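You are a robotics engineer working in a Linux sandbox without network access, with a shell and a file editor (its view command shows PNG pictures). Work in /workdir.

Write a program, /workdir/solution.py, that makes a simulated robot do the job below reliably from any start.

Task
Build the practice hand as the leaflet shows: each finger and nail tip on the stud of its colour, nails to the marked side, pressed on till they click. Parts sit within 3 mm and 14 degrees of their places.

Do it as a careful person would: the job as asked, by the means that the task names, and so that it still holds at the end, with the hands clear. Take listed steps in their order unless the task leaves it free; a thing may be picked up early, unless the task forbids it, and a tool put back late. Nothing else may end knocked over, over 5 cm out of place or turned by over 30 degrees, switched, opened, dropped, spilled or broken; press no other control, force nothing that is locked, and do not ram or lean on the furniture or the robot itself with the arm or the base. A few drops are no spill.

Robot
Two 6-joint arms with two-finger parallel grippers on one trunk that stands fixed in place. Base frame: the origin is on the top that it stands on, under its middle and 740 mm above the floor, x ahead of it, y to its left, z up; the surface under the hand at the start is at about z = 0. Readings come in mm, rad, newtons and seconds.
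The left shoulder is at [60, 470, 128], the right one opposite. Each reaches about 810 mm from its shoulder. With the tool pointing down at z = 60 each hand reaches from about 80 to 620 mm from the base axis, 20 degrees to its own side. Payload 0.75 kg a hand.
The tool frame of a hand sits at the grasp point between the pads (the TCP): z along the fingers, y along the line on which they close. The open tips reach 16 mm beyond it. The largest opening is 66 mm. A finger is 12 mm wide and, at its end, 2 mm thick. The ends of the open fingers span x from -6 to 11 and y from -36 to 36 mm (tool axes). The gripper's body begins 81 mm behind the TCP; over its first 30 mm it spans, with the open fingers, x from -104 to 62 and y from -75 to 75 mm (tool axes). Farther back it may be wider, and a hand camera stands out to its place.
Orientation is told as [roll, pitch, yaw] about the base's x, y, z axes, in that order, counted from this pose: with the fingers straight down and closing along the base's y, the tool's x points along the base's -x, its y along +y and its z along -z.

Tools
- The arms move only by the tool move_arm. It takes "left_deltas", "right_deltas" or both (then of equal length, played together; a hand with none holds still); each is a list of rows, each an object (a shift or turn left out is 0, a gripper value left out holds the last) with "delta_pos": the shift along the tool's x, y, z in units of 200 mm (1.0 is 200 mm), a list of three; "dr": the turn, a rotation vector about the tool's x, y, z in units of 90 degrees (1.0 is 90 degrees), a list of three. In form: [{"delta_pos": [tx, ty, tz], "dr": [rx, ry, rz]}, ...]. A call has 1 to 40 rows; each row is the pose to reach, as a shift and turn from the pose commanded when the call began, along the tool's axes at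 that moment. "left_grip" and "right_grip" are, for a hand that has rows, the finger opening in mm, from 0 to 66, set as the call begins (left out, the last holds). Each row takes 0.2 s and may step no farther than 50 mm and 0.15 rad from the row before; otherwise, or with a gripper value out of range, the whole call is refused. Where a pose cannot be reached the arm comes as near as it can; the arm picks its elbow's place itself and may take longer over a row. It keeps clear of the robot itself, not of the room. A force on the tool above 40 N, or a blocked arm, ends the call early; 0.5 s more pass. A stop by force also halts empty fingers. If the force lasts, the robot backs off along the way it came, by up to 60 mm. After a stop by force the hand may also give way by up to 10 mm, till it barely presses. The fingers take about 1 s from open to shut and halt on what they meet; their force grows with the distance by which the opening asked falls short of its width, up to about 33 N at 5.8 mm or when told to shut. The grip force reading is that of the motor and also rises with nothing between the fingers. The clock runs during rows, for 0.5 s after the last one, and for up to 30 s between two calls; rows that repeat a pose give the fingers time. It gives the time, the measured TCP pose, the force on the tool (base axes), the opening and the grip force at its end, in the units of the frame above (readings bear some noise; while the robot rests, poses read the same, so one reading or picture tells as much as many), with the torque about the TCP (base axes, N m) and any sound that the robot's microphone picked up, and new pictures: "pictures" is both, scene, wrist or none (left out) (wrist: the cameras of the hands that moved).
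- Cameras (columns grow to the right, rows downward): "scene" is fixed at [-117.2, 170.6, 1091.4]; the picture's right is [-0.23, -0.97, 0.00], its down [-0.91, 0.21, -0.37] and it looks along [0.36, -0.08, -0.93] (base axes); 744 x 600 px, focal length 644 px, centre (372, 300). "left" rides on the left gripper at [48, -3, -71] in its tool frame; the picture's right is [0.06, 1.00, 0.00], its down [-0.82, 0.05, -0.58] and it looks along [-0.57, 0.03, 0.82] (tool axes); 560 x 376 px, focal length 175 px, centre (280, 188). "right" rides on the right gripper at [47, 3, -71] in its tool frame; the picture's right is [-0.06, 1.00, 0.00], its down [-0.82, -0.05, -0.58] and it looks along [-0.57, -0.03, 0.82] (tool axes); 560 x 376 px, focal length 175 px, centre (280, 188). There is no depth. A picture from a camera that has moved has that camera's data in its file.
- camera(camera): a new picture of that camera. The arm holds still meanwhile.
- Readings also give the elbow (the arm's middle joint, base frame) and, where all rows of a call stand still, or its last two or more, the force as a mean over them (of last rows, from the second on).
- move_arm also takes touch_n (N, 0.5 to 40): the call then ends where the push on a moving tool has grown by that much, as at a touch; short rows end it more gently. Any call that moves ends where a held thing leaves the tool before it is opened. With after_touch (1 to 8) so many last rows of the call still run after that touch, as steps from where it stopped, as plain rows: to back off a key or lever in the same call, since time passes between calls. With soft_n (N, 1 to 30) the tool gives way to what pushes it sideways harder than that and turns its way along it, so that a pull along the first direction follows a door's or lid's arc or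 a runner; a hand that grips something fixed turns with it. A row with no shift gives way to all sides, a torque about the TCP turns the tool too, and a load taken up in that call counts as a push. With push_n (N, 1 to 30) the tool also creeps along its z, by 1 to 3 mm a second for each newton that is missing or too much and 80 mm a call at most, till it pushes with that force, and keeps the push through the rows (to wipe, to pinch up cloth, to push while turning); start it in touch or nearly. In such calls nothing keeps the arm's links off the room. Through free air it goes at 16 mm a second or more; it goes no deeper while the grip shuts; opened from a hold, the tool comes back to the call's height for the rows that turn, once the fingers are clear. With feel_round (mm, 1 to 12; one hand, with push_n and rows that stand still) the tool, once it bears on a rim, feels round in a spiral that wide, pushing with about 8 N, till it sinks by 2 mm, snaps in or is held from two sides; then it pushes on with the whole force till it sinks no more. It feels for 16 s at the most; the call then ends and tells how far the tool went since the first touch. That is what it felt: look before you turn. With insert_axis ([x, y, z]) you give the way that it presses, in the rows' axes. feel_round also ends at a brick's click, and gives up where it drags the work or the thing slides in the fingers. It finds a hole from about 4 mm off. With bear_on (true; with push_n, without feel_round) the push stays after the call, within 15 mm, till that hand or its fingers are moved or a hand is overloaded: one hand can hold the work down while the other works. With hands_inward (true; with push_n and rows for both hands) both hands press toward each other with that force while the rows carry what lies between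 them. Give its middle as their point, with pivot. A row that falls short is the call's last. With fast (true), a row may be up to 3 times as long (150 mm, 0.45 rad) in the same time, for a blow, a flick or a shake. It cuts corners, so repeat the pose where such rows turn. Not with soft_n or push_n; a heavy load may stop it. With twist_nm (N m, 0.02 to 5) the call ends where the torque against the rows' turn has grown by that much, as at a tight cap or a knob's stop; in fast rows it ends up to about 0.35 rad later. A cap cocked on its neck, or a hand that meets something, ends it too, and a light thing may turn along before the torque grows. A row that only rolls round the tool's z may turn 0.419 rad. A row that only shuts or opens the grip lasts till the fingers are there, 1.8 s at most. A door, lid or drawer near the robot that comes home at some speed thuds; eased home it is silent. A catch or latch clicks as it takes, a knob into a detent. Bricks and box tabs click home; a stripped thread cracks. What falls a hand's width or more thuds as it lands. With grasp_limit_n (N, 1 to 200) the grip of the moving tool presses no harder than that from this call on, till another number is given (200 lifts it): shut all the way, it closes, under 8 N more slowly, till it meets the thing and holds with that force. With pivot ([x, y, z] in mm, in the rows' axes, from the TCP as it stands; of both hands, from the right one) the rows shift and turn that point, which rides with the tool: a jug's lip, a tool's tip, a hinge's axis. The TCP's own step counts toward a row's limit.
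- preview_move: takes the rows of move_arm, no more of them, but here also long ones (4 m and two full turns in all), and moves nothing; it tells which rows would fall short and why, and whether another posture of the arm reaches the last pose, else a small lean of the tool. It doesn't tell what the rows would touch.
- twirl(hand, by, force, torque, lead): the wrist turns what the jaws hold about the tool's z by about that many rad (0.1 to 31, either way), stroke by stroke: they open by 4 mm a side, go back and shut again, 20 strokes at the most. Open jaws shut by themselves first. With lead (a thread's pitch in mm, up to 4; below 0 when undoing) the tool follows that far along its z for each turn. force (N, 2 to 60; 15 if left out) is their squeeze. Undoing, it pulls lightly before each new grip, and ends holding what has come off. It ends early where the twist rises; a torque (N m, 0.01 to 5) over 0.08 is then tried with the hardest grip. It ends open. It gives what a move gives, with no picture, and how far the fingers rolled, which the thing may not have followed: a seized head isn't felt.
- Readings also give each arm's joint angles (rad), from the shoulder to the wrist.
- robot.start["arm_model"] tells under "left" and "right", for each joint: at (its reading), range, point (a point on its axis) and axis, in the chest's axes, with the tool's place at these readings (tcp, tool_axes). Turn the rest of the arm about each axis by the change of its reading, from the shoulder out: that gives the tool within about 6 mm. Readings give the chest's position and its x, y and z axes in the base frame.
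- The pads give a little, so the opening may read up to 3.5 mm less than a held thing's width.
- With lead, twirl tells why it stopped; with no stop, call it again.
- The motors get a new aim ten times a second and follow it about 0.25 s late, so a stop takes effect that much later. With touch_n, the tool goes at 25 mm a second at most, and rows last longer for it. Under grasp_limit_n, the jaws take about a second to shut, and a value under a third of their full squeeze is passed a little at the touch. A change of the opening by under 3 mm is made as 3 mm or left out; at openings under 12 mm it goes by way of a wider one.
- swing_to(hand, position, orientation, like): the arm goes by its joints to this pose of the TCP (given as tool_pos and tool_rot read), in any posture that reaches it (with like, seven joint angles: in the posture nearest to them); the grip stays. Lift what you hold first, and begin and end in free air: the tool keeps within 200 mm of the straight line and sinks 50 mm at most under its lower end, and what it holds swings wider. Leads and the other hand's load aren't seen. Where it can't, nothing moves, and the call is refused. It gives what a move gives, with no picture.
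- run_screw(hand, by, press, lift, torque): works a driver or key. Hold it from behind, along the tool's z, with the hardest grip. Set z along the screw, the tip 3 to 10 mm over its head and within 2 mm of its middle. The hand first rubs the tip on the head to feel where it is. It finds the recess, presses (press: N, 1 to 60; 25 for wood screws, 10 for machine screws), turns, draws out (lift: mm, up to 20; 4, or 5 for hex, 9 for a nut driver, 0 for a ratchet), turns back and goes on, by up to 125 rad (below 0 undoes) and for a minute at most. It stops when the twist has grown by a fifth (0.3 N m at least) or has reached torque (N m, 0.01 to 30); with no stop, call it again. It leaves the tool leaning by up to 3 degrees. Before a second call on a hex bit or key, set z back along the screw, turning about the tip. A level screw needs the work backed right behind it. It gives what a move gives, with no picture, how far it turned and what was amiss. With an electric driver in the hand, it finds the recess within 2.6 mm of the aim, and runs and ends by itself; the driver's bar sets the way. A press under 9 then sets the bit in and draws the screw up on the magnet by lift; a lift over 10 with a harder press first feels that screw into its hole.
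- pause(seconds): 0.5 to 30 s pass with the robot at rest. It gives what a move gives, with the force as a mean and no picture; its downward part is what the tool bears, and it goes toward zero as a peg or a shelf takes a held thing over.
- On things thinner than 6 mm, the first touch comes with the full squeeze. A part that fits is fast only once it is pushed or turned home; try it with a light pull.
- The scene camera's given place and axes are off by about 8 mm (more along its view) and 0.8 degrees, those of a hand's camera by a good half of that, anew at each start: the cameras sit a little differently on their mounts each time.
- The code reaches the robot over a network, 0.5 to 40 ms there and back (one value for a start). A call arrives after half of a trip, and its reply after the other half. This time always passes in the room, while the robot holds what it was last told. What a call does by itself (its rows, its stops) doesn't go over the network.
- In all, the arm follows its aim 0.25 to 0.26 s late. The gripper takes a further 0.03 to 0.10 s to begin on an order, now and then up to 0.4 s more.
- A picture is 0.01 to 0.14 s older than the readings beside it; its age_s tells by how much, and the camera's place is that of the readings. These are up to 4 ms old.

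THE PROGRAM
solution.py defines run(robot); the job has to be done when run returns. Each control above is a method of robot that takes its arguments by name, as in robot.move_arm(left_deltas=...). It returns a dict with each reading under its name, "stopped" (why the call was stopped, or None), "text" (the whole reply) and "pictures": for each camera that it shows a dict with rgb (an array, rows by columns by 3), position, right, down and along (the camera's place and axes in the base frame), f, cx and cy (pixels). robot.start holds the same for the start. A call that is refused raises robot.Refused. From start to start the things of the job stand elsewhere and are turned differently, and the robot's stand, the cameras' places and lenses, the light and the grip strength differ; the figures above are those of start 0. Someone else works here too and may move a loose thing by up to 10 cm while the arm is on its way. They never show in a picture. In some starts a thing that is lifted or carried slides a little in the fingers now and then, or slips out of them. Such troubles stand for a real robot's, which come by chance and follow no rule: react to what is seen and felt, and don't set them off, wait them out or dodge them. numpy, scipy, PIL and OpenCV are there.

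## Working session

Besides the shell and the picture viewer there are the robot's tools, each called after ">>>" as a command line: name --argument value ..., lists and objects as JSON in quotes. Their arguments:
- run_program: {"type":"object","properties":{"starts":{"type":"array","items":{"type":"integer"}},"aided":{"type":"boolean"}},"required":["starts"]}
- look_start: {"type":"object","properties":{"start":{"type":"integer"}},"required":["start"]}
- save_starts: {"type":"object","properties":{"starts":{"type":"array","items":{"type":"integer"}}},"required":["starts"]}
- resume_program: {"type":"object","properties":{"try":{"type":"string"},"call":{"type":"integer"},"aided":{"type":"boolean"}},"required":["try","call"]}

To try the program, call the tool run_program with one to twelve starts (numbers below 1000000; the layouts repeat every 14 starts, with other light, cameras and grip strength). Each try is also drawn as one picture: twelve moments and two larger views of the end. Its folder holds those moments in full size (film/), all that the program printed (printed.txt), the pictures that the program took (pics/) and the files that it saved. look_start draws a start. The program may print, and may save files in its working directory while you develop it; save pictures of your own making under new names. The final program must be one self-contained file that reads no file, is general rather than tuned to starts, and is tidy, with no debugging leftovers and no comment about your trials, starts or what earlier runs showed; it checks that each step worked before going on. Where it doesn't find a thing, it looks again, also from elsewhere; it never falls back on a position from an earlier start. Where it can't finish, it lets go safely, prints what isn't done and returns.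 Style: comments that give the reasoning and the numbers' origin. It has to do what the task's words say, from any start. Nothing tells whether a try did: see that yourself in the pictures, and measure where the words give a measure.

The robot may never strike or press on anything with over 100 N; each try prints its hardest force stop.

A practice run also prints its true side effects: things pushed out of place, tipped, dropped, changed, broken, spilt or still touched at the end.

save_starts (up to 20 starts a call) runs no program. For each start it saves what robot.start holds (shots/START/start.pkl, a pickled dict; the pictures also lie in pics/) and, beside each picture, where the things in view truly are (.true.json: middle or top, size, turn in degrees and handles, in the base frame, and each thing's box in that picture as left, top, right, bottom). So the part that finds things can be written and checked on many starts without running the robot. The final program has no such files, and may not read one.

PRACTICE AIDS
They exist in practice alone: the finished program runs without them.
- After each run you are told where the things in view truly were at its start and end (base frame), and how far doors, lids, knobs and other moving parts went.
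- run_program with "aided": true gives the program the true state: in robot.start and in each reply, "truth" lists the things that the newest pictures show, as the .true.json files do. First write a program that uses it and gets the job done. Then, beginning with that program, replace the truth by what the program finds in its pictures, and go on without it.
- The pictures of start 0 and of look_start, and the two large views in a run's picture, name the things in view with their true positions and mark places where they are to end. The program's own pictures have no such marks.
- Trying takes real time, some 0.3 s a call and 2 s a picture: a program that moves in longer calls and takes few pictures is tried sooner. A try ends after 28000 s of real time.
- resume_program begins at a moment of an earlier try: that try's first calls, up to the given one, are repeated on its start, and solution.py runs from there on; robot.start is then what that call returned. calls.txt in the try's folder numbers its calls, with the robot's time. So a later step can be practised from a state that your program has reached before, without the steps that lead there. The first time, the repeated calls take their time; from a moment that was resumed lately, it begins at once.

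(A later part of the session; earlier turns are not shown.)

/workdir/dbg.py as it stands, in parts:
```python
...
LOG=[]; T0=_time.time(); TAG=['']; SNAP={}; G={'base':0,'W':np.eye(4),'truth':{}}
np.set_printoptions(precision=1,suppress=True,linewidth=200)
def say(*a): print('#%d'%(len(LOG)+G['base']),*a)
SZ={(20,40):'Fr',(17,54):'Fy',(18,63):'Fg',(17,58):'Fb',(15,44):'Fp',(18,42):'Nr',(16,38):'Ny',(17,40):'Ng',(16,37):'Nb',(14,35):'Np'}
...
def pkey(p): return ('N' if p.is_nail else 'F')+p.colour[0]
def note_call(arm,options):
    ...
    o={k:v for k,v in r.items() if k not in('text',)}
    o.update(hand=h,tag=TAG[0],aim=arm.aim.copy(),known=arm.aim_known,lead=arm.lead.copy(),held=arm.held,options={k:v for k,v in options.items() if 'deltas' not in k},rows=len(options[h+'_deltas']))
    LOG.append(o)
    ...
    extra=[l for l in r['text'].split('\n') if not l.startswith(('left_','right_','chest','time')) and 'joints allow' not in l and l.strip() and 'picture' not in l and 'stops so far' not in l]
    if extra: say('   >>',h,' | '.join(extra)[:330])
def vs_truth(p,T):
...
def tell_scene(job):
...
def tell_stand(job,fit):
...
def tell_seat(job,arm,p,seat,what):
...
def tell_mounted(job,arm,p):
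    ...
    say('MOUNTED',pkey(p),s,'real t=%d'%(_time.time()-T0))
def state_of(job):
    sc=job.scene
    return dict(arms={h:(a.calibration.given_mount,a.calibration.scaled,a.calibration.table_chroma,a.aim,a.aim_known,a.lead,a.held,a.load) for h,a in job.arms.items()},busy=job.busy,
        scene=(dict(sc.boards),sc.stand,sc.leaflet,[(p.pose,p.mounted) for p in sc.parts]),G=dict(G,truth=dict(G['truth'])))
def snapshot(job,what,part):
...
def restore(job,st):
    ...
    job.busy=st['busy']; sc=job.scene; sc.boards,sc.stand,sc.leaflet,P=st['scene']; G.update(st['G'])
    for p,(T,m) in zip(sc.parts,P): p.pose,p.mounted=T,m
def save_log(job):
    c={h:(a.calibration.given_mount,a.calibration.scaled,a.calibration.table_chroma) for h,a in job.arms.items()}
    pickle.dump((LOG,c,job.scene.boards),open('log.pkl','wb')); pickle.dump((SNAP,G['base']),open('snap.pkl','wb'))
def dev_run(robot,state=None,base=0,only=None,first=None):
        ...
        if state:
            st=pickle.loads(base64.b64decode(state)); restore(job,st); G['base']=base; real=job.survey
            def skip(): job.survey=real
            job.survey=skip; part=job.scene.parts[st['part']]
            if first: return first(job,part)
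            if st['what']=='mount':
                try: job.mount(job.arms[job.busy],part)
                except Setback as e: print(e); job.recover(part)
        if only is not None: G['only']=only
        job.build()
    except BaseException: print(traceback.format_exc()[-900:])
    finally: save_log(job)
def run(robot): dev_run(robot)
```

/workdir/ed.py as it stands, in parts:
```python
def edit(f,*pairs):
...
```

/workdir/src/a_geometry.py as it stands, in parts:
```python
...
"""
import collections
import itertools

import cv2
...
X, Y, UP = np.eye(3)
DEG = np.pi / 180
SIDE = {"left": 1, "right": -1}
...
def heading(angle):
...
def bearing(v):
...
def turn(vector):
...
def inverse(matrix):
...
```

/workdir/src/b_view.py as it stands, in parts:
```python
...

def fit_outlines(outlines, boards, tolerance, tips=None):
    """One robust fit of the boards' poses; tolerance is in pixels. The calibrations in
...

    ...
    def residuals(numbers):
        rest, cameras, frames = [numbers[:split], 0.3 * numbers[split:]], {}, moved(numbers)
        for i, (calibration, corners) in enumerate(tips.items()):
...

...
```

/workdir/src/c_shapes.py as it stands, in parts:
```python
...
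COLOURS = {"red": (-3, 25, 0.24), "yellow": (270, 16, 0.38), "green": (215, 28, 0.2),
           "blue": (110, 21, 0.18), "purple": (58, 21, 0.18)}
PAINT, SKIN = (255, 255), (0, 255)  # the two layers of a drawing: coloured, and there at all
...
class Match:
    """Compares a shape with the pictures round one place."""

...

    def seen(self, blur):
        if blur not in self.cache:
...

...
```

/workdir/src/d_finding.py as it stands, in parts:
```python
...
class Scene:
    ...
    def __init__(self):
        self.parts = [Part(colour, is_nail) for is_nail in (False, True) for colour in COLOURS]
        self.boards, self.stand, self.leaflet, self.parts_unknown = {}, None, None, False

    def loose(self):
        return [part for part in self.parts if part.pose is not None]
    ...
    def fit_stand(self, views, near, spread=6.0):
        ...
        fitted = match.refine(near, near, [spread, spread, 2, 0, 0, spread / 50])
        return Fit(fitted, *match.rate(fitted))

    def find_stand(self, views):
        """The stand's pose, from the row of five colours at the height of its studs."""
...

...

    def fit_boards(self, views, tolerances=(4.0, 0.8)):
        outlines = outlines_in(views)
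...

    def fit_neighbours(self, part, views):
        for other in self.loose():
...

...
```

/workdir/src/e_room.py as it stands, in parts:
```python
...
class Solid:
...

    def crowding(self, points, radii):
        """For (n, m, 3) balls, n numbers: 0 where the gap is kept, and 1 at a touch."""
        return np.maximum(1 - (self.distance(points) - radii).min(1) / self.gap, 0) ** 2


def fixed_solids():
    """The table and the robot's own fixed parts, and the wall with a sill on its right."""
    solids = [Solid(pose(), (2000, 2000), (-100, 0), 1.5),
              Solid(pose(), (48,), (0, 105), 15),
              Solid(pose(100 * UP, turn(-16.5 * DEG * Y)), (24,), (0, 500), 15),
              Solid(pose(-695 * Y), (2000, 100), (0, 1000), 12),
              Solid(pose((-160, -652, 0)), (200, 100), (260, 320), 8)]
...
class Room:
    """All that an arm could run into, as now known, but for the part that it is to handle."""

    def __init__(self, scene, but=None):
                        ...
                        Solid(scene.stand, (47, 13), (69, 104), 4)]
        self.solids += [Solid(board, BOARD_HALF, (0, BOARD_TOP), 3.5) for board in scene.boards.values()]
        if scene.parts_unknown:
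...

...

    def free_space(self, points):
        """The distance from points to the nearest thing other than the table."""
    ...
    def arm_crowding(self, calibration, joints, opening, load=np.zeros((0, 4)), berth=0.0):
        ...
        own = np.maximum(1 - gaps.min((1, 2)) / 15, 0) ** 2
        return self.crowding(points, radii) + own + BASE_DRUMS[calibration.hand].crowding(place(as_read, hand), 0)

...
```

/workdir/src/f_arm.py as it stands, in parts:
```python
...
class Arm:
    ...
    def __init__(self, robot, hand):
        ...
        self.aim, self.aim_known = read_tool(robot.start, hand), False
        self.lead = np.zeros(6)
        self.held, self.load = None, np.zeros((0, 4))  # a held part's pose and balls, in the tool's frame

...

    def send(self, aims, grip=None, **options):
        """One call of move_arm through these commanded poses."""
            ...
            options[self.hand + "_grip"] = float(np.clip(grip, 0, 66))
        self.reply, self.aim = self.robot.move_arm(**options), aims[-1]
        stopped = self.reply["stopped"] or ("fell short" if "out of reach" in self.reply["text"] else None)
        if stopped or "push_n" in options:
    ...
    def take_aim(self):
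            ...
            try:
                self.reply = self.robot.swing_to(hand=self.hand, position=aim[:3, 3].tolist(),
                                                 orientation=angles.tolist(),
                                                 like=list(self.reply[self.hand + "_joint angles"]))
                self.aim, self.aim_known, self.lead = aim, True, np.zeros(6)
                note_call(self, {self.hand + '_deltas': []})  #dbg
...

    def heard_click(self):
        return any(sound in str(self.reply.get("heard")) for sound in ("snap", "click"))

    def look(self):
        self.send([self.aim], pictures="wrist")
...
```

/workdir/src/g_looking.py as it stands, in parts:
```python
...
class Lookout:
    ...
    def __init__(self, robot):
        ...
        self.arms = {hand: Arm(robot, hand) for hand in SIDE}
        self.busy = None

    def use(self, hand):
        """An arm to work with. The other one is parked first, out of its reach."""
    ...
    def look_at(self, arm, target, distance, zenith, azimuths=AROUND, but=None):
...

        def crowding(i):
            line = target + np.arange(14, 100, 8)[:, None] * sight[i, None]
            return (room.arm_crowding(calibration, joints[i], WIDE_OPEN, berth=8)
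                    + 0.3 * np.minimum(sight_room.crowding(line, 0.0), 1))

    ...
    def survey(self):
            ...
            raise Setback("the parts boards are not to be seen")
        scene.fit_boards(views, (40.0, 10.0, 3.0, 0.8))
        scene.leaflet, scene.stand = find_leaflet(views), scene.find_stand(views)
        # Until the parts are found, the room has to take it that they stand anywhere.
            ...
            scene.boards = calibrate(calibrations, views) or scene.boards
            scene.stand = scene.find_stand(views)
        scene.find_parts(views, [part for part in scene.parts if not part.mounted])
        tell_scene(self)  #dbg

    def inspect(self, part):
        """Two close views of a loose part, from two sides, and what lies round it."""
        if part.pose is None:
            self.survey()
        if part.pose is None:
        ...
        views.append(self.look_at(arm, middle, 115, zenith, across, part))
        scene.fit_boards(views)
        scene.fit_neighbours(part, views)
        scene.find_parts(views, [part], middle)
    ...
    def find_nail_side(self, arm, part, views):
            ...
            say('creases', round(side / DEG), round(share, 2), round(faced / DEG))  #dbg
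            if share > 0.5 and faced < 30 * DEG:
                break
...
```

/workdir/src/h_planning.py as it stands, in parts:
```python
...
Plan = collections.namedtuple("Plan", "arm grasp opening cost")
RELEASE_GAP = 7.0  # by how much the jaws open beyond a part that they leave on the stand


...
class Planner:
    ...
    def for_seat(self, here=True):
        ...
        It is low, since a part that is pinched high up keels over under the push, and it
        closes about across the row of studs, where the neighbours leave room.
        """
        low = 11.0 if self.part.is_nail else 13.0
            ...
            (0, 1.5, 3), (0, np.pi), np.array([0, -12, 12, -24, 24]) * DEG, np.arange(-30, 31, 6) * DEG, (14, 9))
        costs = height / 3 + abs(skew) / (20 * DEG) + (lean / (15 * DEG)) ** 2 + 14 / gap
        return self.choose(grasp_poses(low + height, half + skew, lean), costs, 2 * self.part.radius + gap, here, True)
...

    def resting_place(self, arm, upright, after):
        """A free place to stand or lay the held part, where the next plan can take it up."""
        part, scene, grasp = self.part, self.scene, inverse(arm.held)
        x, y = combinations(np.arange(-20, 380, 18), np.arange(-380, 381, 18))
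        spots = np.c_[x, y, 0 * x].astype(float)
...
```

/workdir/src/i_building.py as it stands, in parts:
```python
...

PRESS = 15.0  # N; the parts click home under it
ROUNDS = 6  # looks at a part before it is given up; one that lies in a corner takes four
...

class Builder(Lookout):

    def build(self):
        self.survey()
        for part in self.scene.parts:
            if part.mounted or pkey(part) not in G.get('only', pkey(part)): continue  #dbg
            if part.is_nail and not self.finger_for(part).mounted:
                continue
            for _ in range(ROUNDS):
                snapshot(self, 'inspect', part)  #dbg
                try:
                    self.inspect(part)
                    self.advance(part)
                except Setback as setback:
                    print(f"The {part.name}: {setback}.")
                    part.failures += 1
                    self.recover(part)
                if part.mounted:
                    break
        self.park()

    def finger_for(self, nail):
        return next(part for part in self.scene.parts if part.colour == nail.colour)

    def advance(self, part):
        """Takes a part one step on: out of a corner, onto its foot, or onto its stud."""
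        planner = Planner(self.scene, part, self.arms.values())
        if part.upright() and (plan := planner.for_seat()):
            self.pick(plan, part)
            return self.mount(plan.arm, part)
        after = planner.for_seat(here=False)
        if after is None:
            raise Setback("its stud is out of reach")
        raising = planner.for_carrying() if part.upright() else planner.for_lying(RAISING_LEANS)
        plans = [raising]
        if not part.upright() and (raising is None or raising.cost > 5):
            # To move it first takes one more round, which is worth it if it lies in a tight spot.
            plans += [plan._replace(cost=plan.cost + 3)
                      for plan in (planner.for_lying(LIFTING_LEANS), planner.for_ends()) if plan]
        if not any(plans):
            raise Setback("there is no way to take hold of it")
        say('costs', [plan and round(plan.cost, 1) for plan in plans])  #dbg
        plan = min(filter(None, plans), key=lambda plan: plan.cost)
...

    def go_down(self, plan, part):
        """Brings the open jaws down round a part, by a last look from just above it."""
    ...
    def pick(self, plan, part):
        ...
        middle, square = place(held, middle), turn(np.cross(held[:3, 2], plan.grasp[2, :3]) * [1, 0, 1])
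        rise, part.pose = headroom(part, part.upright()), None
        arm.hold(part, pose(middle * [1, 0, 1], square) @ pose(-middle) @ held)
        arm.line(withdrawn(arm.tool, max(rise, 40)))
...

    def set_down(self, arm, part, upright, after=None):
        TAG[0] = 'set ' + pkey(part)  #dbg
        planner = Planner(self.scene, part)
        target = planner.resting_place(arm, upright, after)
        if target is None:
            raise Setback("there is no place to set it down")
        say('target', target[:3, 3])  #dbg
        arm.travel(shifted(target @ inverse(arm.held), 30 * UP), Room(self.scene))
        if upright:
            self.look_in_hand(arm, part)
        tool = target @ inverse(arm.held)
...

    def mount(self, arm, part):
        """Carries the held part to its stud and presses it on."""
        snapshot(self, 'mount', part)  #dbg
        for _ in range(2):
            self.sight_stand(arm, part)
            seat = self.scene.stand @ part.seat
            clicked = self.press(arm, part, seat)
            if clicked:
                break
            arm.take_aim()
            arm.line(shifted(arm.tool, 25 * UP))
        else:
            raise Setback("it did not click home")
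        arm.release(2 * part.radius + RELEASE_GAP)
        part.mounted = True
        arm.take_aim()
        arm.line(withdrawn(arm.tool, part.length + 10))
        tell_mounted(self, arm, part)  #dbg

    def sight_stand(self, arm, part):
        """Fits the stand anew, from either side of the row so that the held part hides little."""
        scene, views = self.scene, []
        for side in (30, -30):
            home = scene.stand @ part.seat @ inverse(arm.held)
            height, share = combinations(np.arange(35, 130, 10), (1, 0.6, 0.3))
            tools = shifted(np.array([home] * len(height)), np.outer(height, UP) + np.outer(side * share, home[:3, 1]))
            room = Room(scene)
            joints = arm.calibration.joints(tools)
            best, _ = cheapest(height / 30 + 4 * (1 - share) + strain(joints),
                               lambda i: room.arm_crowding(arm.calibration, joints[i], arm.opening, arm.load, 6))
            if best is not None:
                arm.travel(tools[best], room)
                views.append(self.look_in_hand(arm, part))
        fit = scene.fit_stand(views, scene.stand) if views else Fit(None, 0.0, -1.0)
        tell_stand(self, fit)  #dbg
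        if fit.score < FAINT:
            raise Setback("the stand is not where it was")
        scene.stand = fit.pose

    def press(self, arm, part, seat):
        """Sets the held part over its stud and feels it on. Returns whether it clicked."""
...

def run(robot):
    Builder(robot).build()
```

```bash
cd /workdir; python3 - <<'E'
from ed import edit
edit('b_view.py',
("def fit_outlines(outlines, boards, tolerance, tips=None):","def fit_outlines(outlines, boards, tolerance, tips=None, firmness=0.3):"),
("""tips, {calibration: tip_corners}, are fitted too. Returns the boards and the cost.\"\"\"""",
 """tips, {calibration: tip_corners}, are fitted too. Firmness holds the boards to their
    given poses in what the pictures leave open. Returns the boards and the cost.\"\"\""""),
("0.3 * numbers[split:]]","firmness * numbers[split:]]"))
edit('c_shapes.py',
('"blue": (110, 21, 0.18), "purple": (58, 21, 0.18)','"blue": (105, 26, 0.18), "purple": (57, 21, 0.18)'),
(("    \"\"\"Compares a shape with the pictures round one place.","    def seen("),
'''    """Compares a shape with the pictures round its rough pose, or just round a focus:
    (point, radius)."""

    def __init__(self, views, shape, near, slack=12, skin_weight=0.6, cover=None, focus=None):
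        middle, reach = focus or (place(near, shape.middle), shape.reach + slack)
        self.shape, self.cache = shape, {}
        self.windows = [Window(view, middle, reach, shape.colours, skin_weight, cover) for view in views]

'''))
edit('d_finding.py',
("        self.boards, self.stand, self.leaflet, self.parts_unknown = {}, None, None, False\n",
 "        self.boards, self.stand, self.leaflet, self.parts_unknown = {}, None, None, False\n        self.first_boards = {}  # where they stood before any was slid aside\n"),
("    def find_stand(self, views):",
'''    def fit_seat(self, part, views):
        """A part's seat, fitted by its own stud alone, since a finger has some play."""
        stud_middle = place(self.stand @ part.seat, STUD_HEIGHT / 2 * UP)
        match = Match(views, self.built_shape(), self.stand, skin_weight=0, focus=(stud_middle, 14))
        return match.refine(self.stand, self.stand, [1.5, 1.5, 0, 0, 0, 0], (1.5, 0.7, 0.7)) @ part.seat

    def find_stand(self, views):'''),
("""        return Fit(fitted, *match.rate(fitted))

    def fit_level""","""        area, score = match.rate(fitted)
        # One view alone is easily matched by a wrong pose.
        return Fit(fitted, area * min(len(views) / 2, 1), score)

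    def fit_level"""),
(("    def fit_boards(","    def fit_neighbours"),
'''    def fit_boards(self, views, slack):
        """Fits the boards anew, to those edges that lie within so many mm of their outlines."""
        outlines = outlines_in(views)
        for share in (1, 1 / 3, 1 / 9, 1 / 27):
            gate, near = max(share * slack, 4), []
            for view, side, pixels in outlines:
                ranges = np.linalg.norm(view.on_plane(pixels, BOARD_TOP) - view.eye, axis=1)
                misses = ranges * abs(outline_distance(view.local_rays(pixels), view.camera, self.boards[side]))
                near.append((view, side, pixels[(misses < gate) & (ranges < 450)]))
            self.boards, _ = fit_outlines([outline for outline in near if len(outline[2]) > 10], self.boards,
                                          max(share * slack / 3, 0.8), firmness=150 / slack)

'''))
edit('e_room.py',
(("    def crowding(self, points, radii):\n        total","    def free_space"),
'''    def crowding(self, points, radii):
        total, radii = np.zeros(len(points)), np.broadcast_to(radii, points.shape[1])
        low, high = points.min(0) - radii[:, None], points.max(0) + radii[:, None]
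        for solid in self.solids:
            middle, reach = solid.frame[:3, 3], solid.reach + solid.gap
            near = ((middle + reach > low) & (middle - reach < high)).all(1)
            if near.any():
                total += solid.crowding(points[:, near], radii[near])
        return total

'''),
("but for the part that it is to handle.","but for the part or the board (told by\n    its side) that it is to handle."),
("for board in scene.boards.values()]","\n                        for side, board in scene.boards.items() if side != but]"),
("3.5) \n","3.5)\n"),
("        return self.crowding(points, radii) + own + BASE_DRUMS[calibration.hand].crowding(place(as_read, hand), 0)",
 "        return self.crowding(points, radii) + own + BASE_DRUMS[calibration.hand].crowding(place(as_read, hand), 0)"))
edit('f_arm.py',
("        self.lead = np.zeros(6)\n        self.held","        self.lead, self.clicked = np.zeros(6), False\n        self.held"),
("        self.reply, self.aim = self.robot.move_arm(**options), aims[-1]\n","        self.note(self.robot.move_arm(**options))\n        self.aim = aims[-1]\n"),
("    def send(self, aims","""    def note(self, reply):
        self.reply = reply
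        self.clicked |= any(sound in str(reply.get("heard")) for sound in ("snap", "click"))

    def send(self, aims"""),
("""                self.reply = self.robot.swing_to(hand=self.hand, position=aim[:3, 3].tolist(),
                                                 orientation=angles.tolist(),
                                                 like=list(self.reply[self.hand + "_joint angles"]))
""","""                self.note(self.robot.swing_to(hand=self.hand, position=aim[:3, 3].tolist(),
                                              orientation=angles.tolist(),
                                              like=list(self.reply[self.hand + "_joint angles"])))
"""),
(("    def heard_click","    def look(self)"),""))
edit('g_looking.py',
("        scene.fit_boards(views, (40.0, 10.0, 3.0, 0.8))\n","        scene.fit_boards(views, 150)\n"),
("            scene.stand = scene.find_stand(views)\n","            scene.stand, scene.first_boards = scene.find_stand(views), dict(scene.boards)\n"),
("        scene.fit_boards(views)\n","        scene.fit_boards(views, 5)\n"),
("            if share > 0.5 and faced < 30 * DEG:","            if share > 0.5 and faced < 50 * DEG:"))
edit('h_planning.py',
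("""    def crowding(i):
        return np.max([room.arm_crowding(arm.calibration, q[i], np.broadcast_to(openings, len(q))[i])
                       for q, (arm, room, _, openings) in zip(joints, stations)], 0)
""","""    def crowding(batch):
        worst = np.zeros(len(batch))
        for q, (arm, room, _, openings) in zip(joints, stations):
            i = batch[(left := worst < 1)]
            if len(i):
                worst[left] = np.maximum(worst[left], room.arm_crowding(
                    arm.calibration, q[i], np.broadcast_to(openings, len(q))[i]))
        return worst
"""),
("""RELEASE_GAP = 7.0  # by how much the jaws open beyond a part that they leave on the stand
""","""# A board is slid by the shut fingertips, from one tool pose to another; it ends at the last pose.
Slide = collections.namedtuple("Slide", "arm side start end board")
RELEASE_GAP = 7.0  # by how much the jaws open beyond a part that they leave on the stand
# Angles between the tool and a lying part's axis (above 0: the camera ends up below).
# With the first kind, the gripper clears the table both before and after the part is raised.
RAISING_LEANS = (45, 52, 60, -38, -45)
LIFTING_LEANS = (75, 90, 105, 120, -60, -75, -90, -105, -120)
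"""),
("""        closes about across the row of studs, where the neighbours leave room.
""","""        closes about across the row of studs, where the neighbours leave room. A slight
        lean gives the camera a better view of the part.
"""),
("(lean / (15 * DEG)) ** 2 + 14 / gap","((lean - 5 * DEG) / (15 * DEG)) ** 2 + 14 / gap"),
("    def resting_place(",'''    def for_moving(self):
        """The best grasp to move the part by, or None; and whether it lets it be set upright."""
        if self.part.upright():
            return self.for_carrying(), True
        plans = [self.for_lying(RAISING_LEANS)]
        if plans[0] is None or plans[0].cost > 5:
            # To lay it elsewhere first takes one more round, which is worth it in a tight spot.
            plans += [plan._replace(cost=plan.cost + 3)
                      for plan in (self.for_lying(LIFTING_LEANS), self.for_ends()) if plan]
        best = min(filter(None, plans), key=lambda plan: plan.cost, default=None)
        return best, best is plans[0]

    def for_board(self, gain=17.0):
        """How to slide the board beside the part that far from it, or None. The fingertips
        pull it by an empty hole or push on its edge."""
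        scene, middle = self.scene, place(self.part.pose, self.part.middle)
        side = "left" if middle[1] > 0 else "right"
        board, room = scene.boards[side], Room(scene, side)
        local = place(inverse(board), middle)[:2]
        beyond = abs(local) - BOARD_HALF
        if not 0 < beyond.max() < 36:
            return None
        inward = -np.sign(local) * (beyond == beyond.max())
        pushes = [(np.r_[hole, HOLE_FLOOR], turn(swing * DEG * UP)[:2, :2] @ inward)
                  for hole in BOARD_HOLES for swing in (0, 25, -25)]
        pushes += [(np.r_[BOARD_HALF * (share * inward[::-1] - inward) - 16 * inward, 8.0], inward)
                   for share in np.linspace(-0.9, 0.9, 10)]
        slides, costs = [], []
        for tip, way in pushes:
            # Friction spread evenly under the board makes it shift with the force, and turn
            # with the force's moment over the square of its radius of gyration.
            lever, squared = np.array([-tip[1], tip[0]]), BOARD_HALF @ BOARD_HALF / 3
            shift = np.linalg.solve(np.eye(2) + np.outer(lever, lever) / squared, way)
            spin = lever @ shift / squared
            length = gain / max(inward @ (shift + spin * np.array([-local[1], local[0]])), 0.1)
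            moved = board @ flat_pose(*length * shift, length * spin)
            # The fingertips go some 6 mm before they bear on the wood.
            slides.append([place(board, tip), place(board, tip + np.r_[(length + 6) * way, 0]), moved])
            costs.append(length / 10 + self.disturbance(side, moved) + 0.5 * (tip[2] < HOLE_FLOOR)
                         + self.chance.uniform(0, self.failures))
        k, yaw, lean = combinations(range(len(slides)), np.arange(0, 360, 30) * DEG, np.array([0, -18, 18]) * DEG)
        tools = tool_poses(np.zeros(3), yaw, lean)
        tip = place(tools, TIP_CORNERS.mean(0))
        starts, ends = (shifted(tools, np.array([slide[i] for slide in slides])[k] - tip) for i in (0, 1))
        arm = next(arm for arm in self.arms if arm.hand == side)
        best, _ = best_choice(np.array(costs)[k] + abs(lean) / (18 * DEG), [
            (arm, room, shifted(at, height * UP), 0.0) for at in (starts, ends) for height in (0, 30)])
        return None if best is None else Slide(arm, side, starts[best], ends[best], slides[k[best]][2])

    def disturbance(self, side, board):
        """A cost for a board's new pose. It has to stay well within the 50 mm and 30 degrees
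        that the task allows, and must not shove a part into a corner."""
        scene, away = self.scene, inverse(self.scene.first_boards[side]) @ board
        shift, spin = np.linalg.norm(away[:3, 3]), abs(bearing(away[:3, 0]))
        outline, cost = Solid(board, BOARD_HALF, (-99, 99), 1), shift / 15 + spin / (5 * DEG)
        fixed = ((np.zeros(3), 48), (SHOULDER[side] * [1, 1, 0], 98), (scene.stand[:3, 3], STAND_RADIUS))
        if shift > 38 or spin > 15 * DEG or min(outline.distance(at) - radius for at, radius in fixed) < 5:
            return np.inf
        for part in scene.loose():
            middle = place(part.pose, part.middle)
            if middle[2] < BOARD_TOP and outline.distance(middle) < part.radius and part is not self.part:
                cost += 2 + 6 * (np.linalg.norm((middle - SHOULDER[side])[:2]) < 175)
        return cost

    def resting_place('''),
("np.arange(-20, 380, 18), np.arange(-380, 381, 18)","np.arange(16, 380, 18), np.arange(-380, 381, 18)"))
edit('a_geometry.py',("import collections\n","import collections\nimport copy\n"))
edit('i_building.py',
(("PRESS = 15.0","class Builder"),'''PRESS, FIRM_PRESS = 15.0, 24.0  # N; most parts click home under the first
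ROUNDS = 12  # looks at a part before it is put off; one that lies in a corner takes four
TIGHT = 7.0  # a grasp that costs more than this grazes something


'''),
(("    def build(self):","    def go_down"),'''    def build(self):
        """Mounts the parts in the leaflet's order. One that was put off is tried once more."""
        for part in 2 * self.scene.parts:
            if pkey(part) not in G.get('only', pkey(part)): continue  #dbg
            for _ in range(ROUNDS):
                if part.mounted or part.is_nail and not self.finger_for(part).mounted:
                    break
                if self.scene.stand is not None: snapshot(self, 'inspect', part)  #dbg
                try:
                    self.inspect(part)
                    self.advance(part)
                except Setback as setback:
                    print(f"The {part.name}: {setback}.")
                    part.failures += 1
                    give_up(self)  #dbg
                    self.recover()
        self.park()

    def finger_for(self, nail):
        return next(part for part in self.scene.parts if part.colour == nail.colour)

    def advance(self, part):
        """Takes a part one step on: out of a corner, onto its foot, or onto its stud."""
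        planner = Planner(self.scene, part, self.arms.values())
        if part.upright() and (plan := planner.for_seat()):
            self.pick(plan, part)
            return self.mount(plan.arm, part)
        after = planner.for_seat(here=False)
        if after is None:
            raise Setback("its stud is out of reach")
        if self.move(planner, after):
            return
        # It may be a neighbour that is in the way; failing that, the board goes farther off.
        middle = place(part.pose, part.middle)
        gaps = {other: np.linalg.norm(place(other.pose, other.middle) - middle) for other in self.scene.loose()}
        for other in sorted(gaps, key=gaps.get)[1:]:
            if gaps[other] < 85 and self.move(Planner(self.scene, other, self.arms.values())):
                return
        if not (slide := planner.for_board()):
            raise Setback("there is no way to take hold of it")
        self.slide_board(slide)

    def move(self, planner, after=None):
        """Puts a part in a free place, or slides the board off it. False if neither helps."""
        part, (plan, upright) = planner.part, planner.for_moving()
        say('move', pkey(part), plan and round(plan.cost, 1), upright)  #dbg
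        if (plan is None or plan.cost > TIGHT) and (slide := planner.for_board()):
            eased = copy.copy(self.scene)
            eased.boards = {**eased.boards, slide.side: slide.board}
            better, _ = Planner(eased, part, self.arms.values()).for_moving()
            say('eased', better and round(better.cost, 1))  #dbg
            if better and (plan is None or better.cost < plan.cost - 2):
                self.slide_board(slide)
                return True
        if plan:
            self.pick(plan, part)
            self.set_down(plan.arm, part, upright, after if upright else None)
        return plan is not None

    def slide_board(self, slide):
        """Slides a board with the shut fingertips, and looks where things have ended up."""
        scene, arm = self.scene, self.use(slide.arm.hand)
        TAG[0] = 'slide'; say('slide', place(slide.start, PINCH), place(slide.end, PINCH))  #dbg
        arm.travel(shifted(slide.start, 30 * UP), Room(scene), 0)
        arm.line(shifted(slide.start, 15 * UP))
        arm.settle(shifted(slide.start, 15 * UP))
        arm.line(slide.start, step=5)
        arm.settle(slide.start, tolerance=1.5)
        say('in', place(arm.tool, PINCH) - place(slide.start, PINCH), arm.reply[arm.hand + '_force'])  #dbg
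        arm.line(slide.end, step=5)
        say('slid', place(arm.tool, PINCH) - place(slide.end, PINCH), arm.reply[arm.hand + '_force'])  #dbg
        arm.line(shifted(blend(slide.end, slide.start, 0.3), 30 * UP))
        riding = slide.board @ inverse(scene.boards[slide.side])
        near = [part for part in scene.loose() if part.pose[1, 3] * SIDE[slide.side] > 0]
        for part in near:
            if scene.beyond_boards(place(part.pose, part.middle)) < 0:
                part.pose = riding @ part.pose
        scene.boards[slide.side] = slide.board
        views = self.low_views(slide.side)
        scene.fit_boards(views, 40)
        for part in near:
            fit = scene.fit_part(part, views, part.pose, spread=8.0)
            part.pose = fit.pose if fit.score > FAINT else part.pose
        tell_board(self, slide)  #dbg

'''),
("        rise, part.pose = headroom(part, part.upright()), None\n","        rise, part.pose, self.taken = headroom(part, part.upright()), None, (part, part.pose)\n"),
("""    def set_down(self, arm, part, upright, after=None):
        TAG[0] = 'set ' + pkey(part)  #dbg
        planner = Planner(self.scene, part)
        target = planner.resting_place(arm, upright, after)
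        if target is None:
            raise Setback("there is no place to set it down")
""","""    def set_down(self, arm, part, upright, after=None):
        TAG[0] = 'set ' + pkey(part)  #dbg
        target = Planner(self.scene, part).resting_place(arm, upright, after)
        if target is None:
            raise Setback("there is no place to set it down")
        self.lower(arm, part, target)

    def lower(self, arm, part, target):
        upright = part.upright(target)
"""),
(("    def mount(self","def run(robot)"),'''    def mount(self, arm, part):
        """Carries the held part to its stud and presses it on."""
        snapshot(self, 'mount', part)  #dbg
        arm.clicked = False
        for _ in range(2):
            self.press(arm, part, self.sight_seat(arm, part))
            if arm.clicked:
                break
            arm.take_aim()
            arm.line(shifted(arm.tool, 25 * UP))
        else:
            raise Setback("it did not click home")
        part.mounted = True
        arm.release(2 * part.radius + RELEASE_GAP)
        arm.take_aim()
        arm.line(withdrawn(arm.tool, part.length + 10))
        tell_mounted(self, arm, part)  #dbg

    def sight_seat(self, arm, part):
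        """The seat's pose, seen from either side of the row so that the held part hides little."""
        scene, views = self.scene, []
        for side in (30, -30):
            home, room = scene.stand @ part.seat @ inverse(arm.held), Room(scene)
            height, share, back = combinations(np.arange(35, 130, 10), (1, 0.6, 0.3), (0, 15, 30))
            inward = heading(bearing(SHOULDER[arm.hand] - home[:3, 3]))
            tools = shifted(np.array([home] * len(height)), np.outer(height, UP)
                            + np.outer(side * share, home[:3, 1]) + np.outer(back, inward))
            joints = arm.calibration.joints(tools)
            best, _ = cheapest(height / 30 + 4 * (1 - share) + back / 15 + strain(joints),
                               lambda i: room.arm_crowding(arm.calibration, joints[i], arm.opening, arm.load, 6))
            if best is not None:
                arm.travel(tools[best], room)
                views.append(self.look_in_hand(arm, part))
        fit = scene.fit_stand(views, scene.stand) if views else Fit(None, 0.0, -1.0)
        tell_stand(self, fit)  #dbg
        if fit.score < FAINT:
            self.lost_track = True
            raise Setback("the stand is not where it was")
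        scene.stand = fit.pose
        seat = scene.fit_seat(part, views)
        say('seat', (inverse(scene.stand @ part.seat) @ seat)[:3, 3])  #dbg
        stations = Planner(scene, part).visit(arm, (seat @ inverse(arm.held))[None], arm.opening + 2, True)
        if best_choice(np.zeros(1), stations)[0] is None:
            raise Setback("it has shifted too far in the jaws")
        return seat

    def press(self, arm, part, seat):
        """Sets the held part over its stud, feels it on and works it home."""
        seat = seat @ flat_pose(0, 0, G.get('spoil', {}).pop(pkey(part), 0) * DEG)  #dbg
        home, foot = seat @ inverse(arm.held), arm.held[:3, 3]
        over = shifted(home, (place(arm.tool, foot) - seat[:3, 3])[2] * UP)
        arm.line(over)
        arm.settle(over, foot, 1.5)
        above = shifted(home, (STUD_HEIGHT + 3) * UP)
        arm.line(above, step=8)
        arm.settle(above, foot, 0.6)
        tell_seat(self, arm, part, seat, 'above')  #dbg
        down = (-arm.aim[2, :3]).tolist()
        arm.send([arm.aim] * 3, push_n=PRESS, feel_round=4, insert_axis=down)
        tell_seat(self, arm, part, seat, 'pressed')  #dbg
        # A part that is turned by 10 degrees binds on the stud's flat, so it is twisted to and
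        # fro under a firmer push, in small steps lest the stand be turned after the click.
        for twist in np.array([0, 8, 8, -24, -8, -8, 48]) * DEG:
            if arm.clicked or np.linalg.norm((place(arm.tool, foot) - seat[:3, 3])[:2]) > 8:
                break
            twisted = arm.aim @ arm.held @ flat_pose(0, 0, twist) @ inverse(arm.held)
            arm.send([twisted] * 3, push_n=FIRM_PRESS, insert_axis=down)
            tell_seat(self, arm, part, seat, 'twisted')  #dbg

    def recover(self):
        """After a setback the hand sets down what it still holds, and backs away."""
        TAG[0] = 'recover'  #dbg
        arm, (part, origin) = self.arms[self.busy or "left"], self.taken
        ways = [lambda: self.set_down(arm, part, True), lambda: self.set_down(arm, part, False),
                lambda: self.lower(arm, part, origin)]
        for way in ways:
            if arm.held is not None and arm.opening > part.radius:
                try:
                    arm.take_aim()
                    return way()
                except Setback as setback:
                    print(f"While setting the {part.name} down: {setback}.")
        try:
            arm.take_aim()
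            arm.release(max(arm.opening, 24))
            arm.line(withdrawn(arm.tool, 40))
        except Setback as setback:
            print(f"While backing away: {setback}.")


'''),
("class Builder(Lookout):\n","""class Builder(Lookout):

    def __init__(self, robot):
        super().__init__(robot)
        self.taken = (None, None)  # the part that was picked up last, and from where
"""))
edit('g_looking.py',
("        self.busy = None\n\n    def use","        self.busy, self.lost_track = None, True\n\n    def use"),
("        if part.pose is None:\n            self.survey()","        if part.pose is None or self.lost_track:\n            self.survey()"),
("        tell_scene(self)  #dbg","        self.lost_track = False\n        tell_scene(self)  #dbg"))
s=open('dbg.py').read()
s=s.replace("scene=(dict(sc.boards),sc.stand,sc.leaflet,[(p.pose,p.mounted) for p in sc.parts]),","scene=(dict(sc.boards),sc.stand,sc.leaflet,[(p.pose,p.mounted) for p in sc.parts]),first=dict(sc.first_boards),")
s=s.replace("    for p,(T,m) in zip(sc.parts,P): p.pose,p.mounted=T,m\n","    for p,(T,m) in zip(sc.parts,P): p.pose,p.mounted=T,m\n    sc.first_boards=st.get('first') or dict(sc.boards); job.lost_track=False\n")
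s=s.replace("real=job.survey\n            def skip(): job.survey=real\n            job.survey=skip; part","part")
s=s.replace("except Setback as e: print(e); job.recover(part)","except Setback as e: print(e); job.recover()")
s=s.replace("            if first: return first(job,part)\n","            job.taken=(part,None)\n            if first and first(job,part): return\n")
s=s.replace("o.update(hand=h,","o.update(real=_time.time()-T0,cpu=_time.process_time(),hand=h,")
s=s.replace("    if extra: say('   >>',h,' | '.join(extra)[:330])","    if extra: say('   >>',h,' | '.join(extra).replace('the %s tool went since the first touch'%h,'went').replace('; the commanded pose is now the measured one','').replace('it sank and bears again, or is held from two sides','sank').replace('(%s hand)'%h,'')[:200])")
s=s.replace("def state_of(job):","""def tell_board(job,sl):
    b=job.scene.boards[sl.side]; t=G['truth'].get('B'+sl.side[0].upper()); D=inverse(sl.board)@b; A=inverse(job.scene.first_boards[sl.side])@b
    say('board off plan',D[:2,3],'%.1f'%(bearing(D[:3,0])/DEG),'total',A[:2,3],'%.1f'%(bearing(A[:3,0])/DEG),'ERR',(b[:3,3]-place(G['W'],t['centre']))[:2] if t else '')
def give_up(job):
    if sum(p.failures for p in job.scene.parts)>G.get('maxfail',9) or len(LOG)>1300: raise KeyboardInterrupt
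def state_of(job):""")
s=s.replace("    finally: save_log(job)","    finally: save_log(job); print('END calls',len(LOG),'real %d cpu %d'%(_time.time()-T0,_time.process_time()),'mounted',sum(p.mounted for p in job.scene.parts),'failures',sum(p.failures for p in job.scene.parts))")
s=s.replace("    except BaseException: print","    except KeyboardInterrupt: print('GAVE UP')\n    except BaseException: print")
# keep the detailed log out of the tool reply
s=s.replace("def say(*a): print('#%d'%(len(LOG)+G['base']),*a)","import builtins\n_F=open('dbg.txt','w',buffering=1)\ndef say(*a): builtins.print('#%d'%(len(LOG)+G['base']),*a,file=_F)\ndef print(*a): say('!!',*a); builtins.print(*[str(x)[:300] if 'Traceback' not in str(x) and 'File' not in str(x) else x for x in a])")
open('dbg.py','w').write(s)
E
cat > t_plan.py <<'E'
from t_find import *
class A:
    def __init__(s,c): s.calibration=c; s.hand=c.hand; s.tool=pose((200,250*SIDE[c.hand],100))
for s in map(int,sys.argv[1:]):
    sc,cal,V=scene_of(s); arms=[A(c) for c in cal.values()]; sc.first_boards=dict(sc.boards)
    for p,T in zip(sc.parts,pickle.load(open(f'cache_parts{s}.pkl','rb'))): p.pose=T
    out=[];t=time.time()
    for p in sc.parts:
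        k=('N' if p.is_nail else 'F')+p.colour[0]
        if p.pose is not None:
            o=k
            for it in range(3):
                P=Planner(sc,p,arms)
                if p.upright(): o+=' D' if P.for_seat() else ' carry'; break
                pl,up=P.for_moving(); o+=' %s'%('NONE' if pl is None else '%s%.1f'%('up' if up else 'end' if endwise(pl.grasp) else 'lay',pl.cost))
                if pl and pl.cost<7: break
                sl=P.for_board()
                if not sl: o+=' noslide'; break
                e=copy.copy(sc); e.boards={**sc.boards,sl.side:sl.board}; b,_=Planner(e,p,arms).for_moving()
                if pl and not(b and b.cost<pl.cost-2): o+=' (nohelp)'; break
                R=sl.board@inverse(sc.boards[sl.side]); D=inverse(sc.first_boards[sl.side])@sl.board
                o+=' SLIDE(z%.0f tot%.0f/%.0f)'%(place(sl.start,TIP_CORNERS.mean(0))[2],np.linalg.norm(D[:3,3]),bearing(D[:3,0])/DEG)
                for q in sc.loose():
                    if q.pose[1,3]*SIDE[sl.side]>0 and sc.beyond_boards(place(q.pose,q.middle))<0: q.pose=R@q.pose
                sc.boards=e.boards
                for q in sc.loose():
                    for _ in range(40):
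                        l=place(inverse(sl.board),place(q.pose,q.shape.corners)); b=abs(l[:,:2])-BOARD_HALF; m=l.mean(0)
                        if m[2]<14 and b.max(1).min()<-1:
                            bb=abs(m[:2])-BOARD_HALF; q.pose=shifted(q.pose,sl.board[:3,:2]@(np.sign(m[:2])*(bb==bb.max())))
            out.append(o)
        p.pose=None; p.mounted=True
    print(s,round(time.time()-t),'; '.join(out),flush=True)
E
./build.sh dev; export OMP_NUM_THREADS=1 OPENBLAS_NUM_THREADS=1; (python3 t_plan.py 0 1 2 3 5 > /tmp/a.txt 2>&1 &  python3 t_plan.py 8 9 11 12 13 > /tmp/b.txt 2>&1; wait); cat /tmp/a.txt /tmp/b.txt
```

```text
2130 solution.py
0 18 Fr D; Fy D; Fg D; Fb NONE SLIDE(z15 tot17/0) up3.6; Fp lay12.7 SLIDE(z15 tot0/0) up4.1; Nr end6.3; Ny end12.4 SLIDE(z15 tot17/0) up4.0; Ng NONE noslide; Nb up1.0; Np end7.1 SLIDE(z15 tot19/-0) up4.7
1 16 Fr up7.7 noslide; Fy end5.7; Fg up3.5; Fb up2.4; Fp end9.2 SLIDE(z15 tot19/-0) end4.0; Nr end11.6 SLIDE(z15 tot19/0) up3.1; Ny up1.0; Ng up1.0; Nb lay8.4 noslide; Np D
2 12 Fr D; Fg D; Fb end9.2 SLIDE(z15 tot19/-0) lay4.0; Fp end4.0; Nr NONE SLIDE(z15 tot15/-2) end4.0; Ny end4.5; Nb end8.6 SLIDE(z15 tot25/-2) up3.9; Np lay4.3
3 11 Fr NONE SLIDE(z15 tot13/4) end4.0; Fy D; Fg D; Fb end6.3; Fp D; Nr up1.0; Ny NONE SLIDE(z15 tot17/-0) lay4.0; Ng up3.7; Nb D; Np lay4.0
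5 17 Fr end6.8; Fy end4.3; Fg end8.4 SLIDE(z15 tot19/-2) up3.1; Fb end14.8 SLIDE(z15 tot7/-2) up2.0; Fp end5.4; Nr end4.0; Ny end7.5 SLIDE(z15 tot18/-7) up3.7; Ng NONE SLIDE(z15 tot24/-2) up2.9; Nb D; Np lay4.2
8 34 Fr D; Fy D; Fg NONE SLIDE(z15 tot17/-0) up10.2 SLIDE(z15 tot34/-0) up2.0; Fb end6.3; Fp end4.0; Nr carry; Ny NONE SLIDE(z15 tot19/0) end5.0; Ng end8.4 SLIDE(z15 tot30/0) up1.7; Nb NONE SLIDE(z15 tot16/-2) lay14.3 noslide; Np lay6.4
9 21 Fr D; Fy D; Fg D; Fb D; Fp end15.7 SLIDE(z15 tot17/-0) end5.1; Nr lay16.5 SLIDE(z15 tot17/0) lay4.0; Ny NONE SLIDE(z15 tot0/0) lay4.6; Ng end4.0; Nb end10.1 SLIDE(z15 tot19/0) up4.0; Np NONE SLIDE(z15 tot19/0) end7.0 noslide
11 20 Fr up2.6; Fy end11.4 SLIDE(z15 tot11/4) end4.2; Fg lay12.3 SLIDE(z15 tot10/-1) lay7.2 noslide; Fb up3.6; Fp up8.7 SLIDE(z15 tot14/-1) up6.6; Nr D; Ny up4.0; Nb lay16.0 SLIDE(z15 tot17/-0) lay4.0; Np up2.3
12 12 Fr D; Fy end7.7 SLIDE(z15 tot17/0) end4.2; Fg D; Fb end9.8 SLIDE(z15 tot0/0) up3.8; Fp D; Nr D; Ny D; Ng end4.0; Nb D; Np NONE SLIDE(z15 tot17/-0) lay4.0
13 6 Fr end4.0; Fy D; Fg D; Fb D; Fp end6.9; Nr up2.0; Ny end9.7 SLIDE(z15 tot19/-0) up4.1; Ng up1.0; Nb carry; Np end5.3
```

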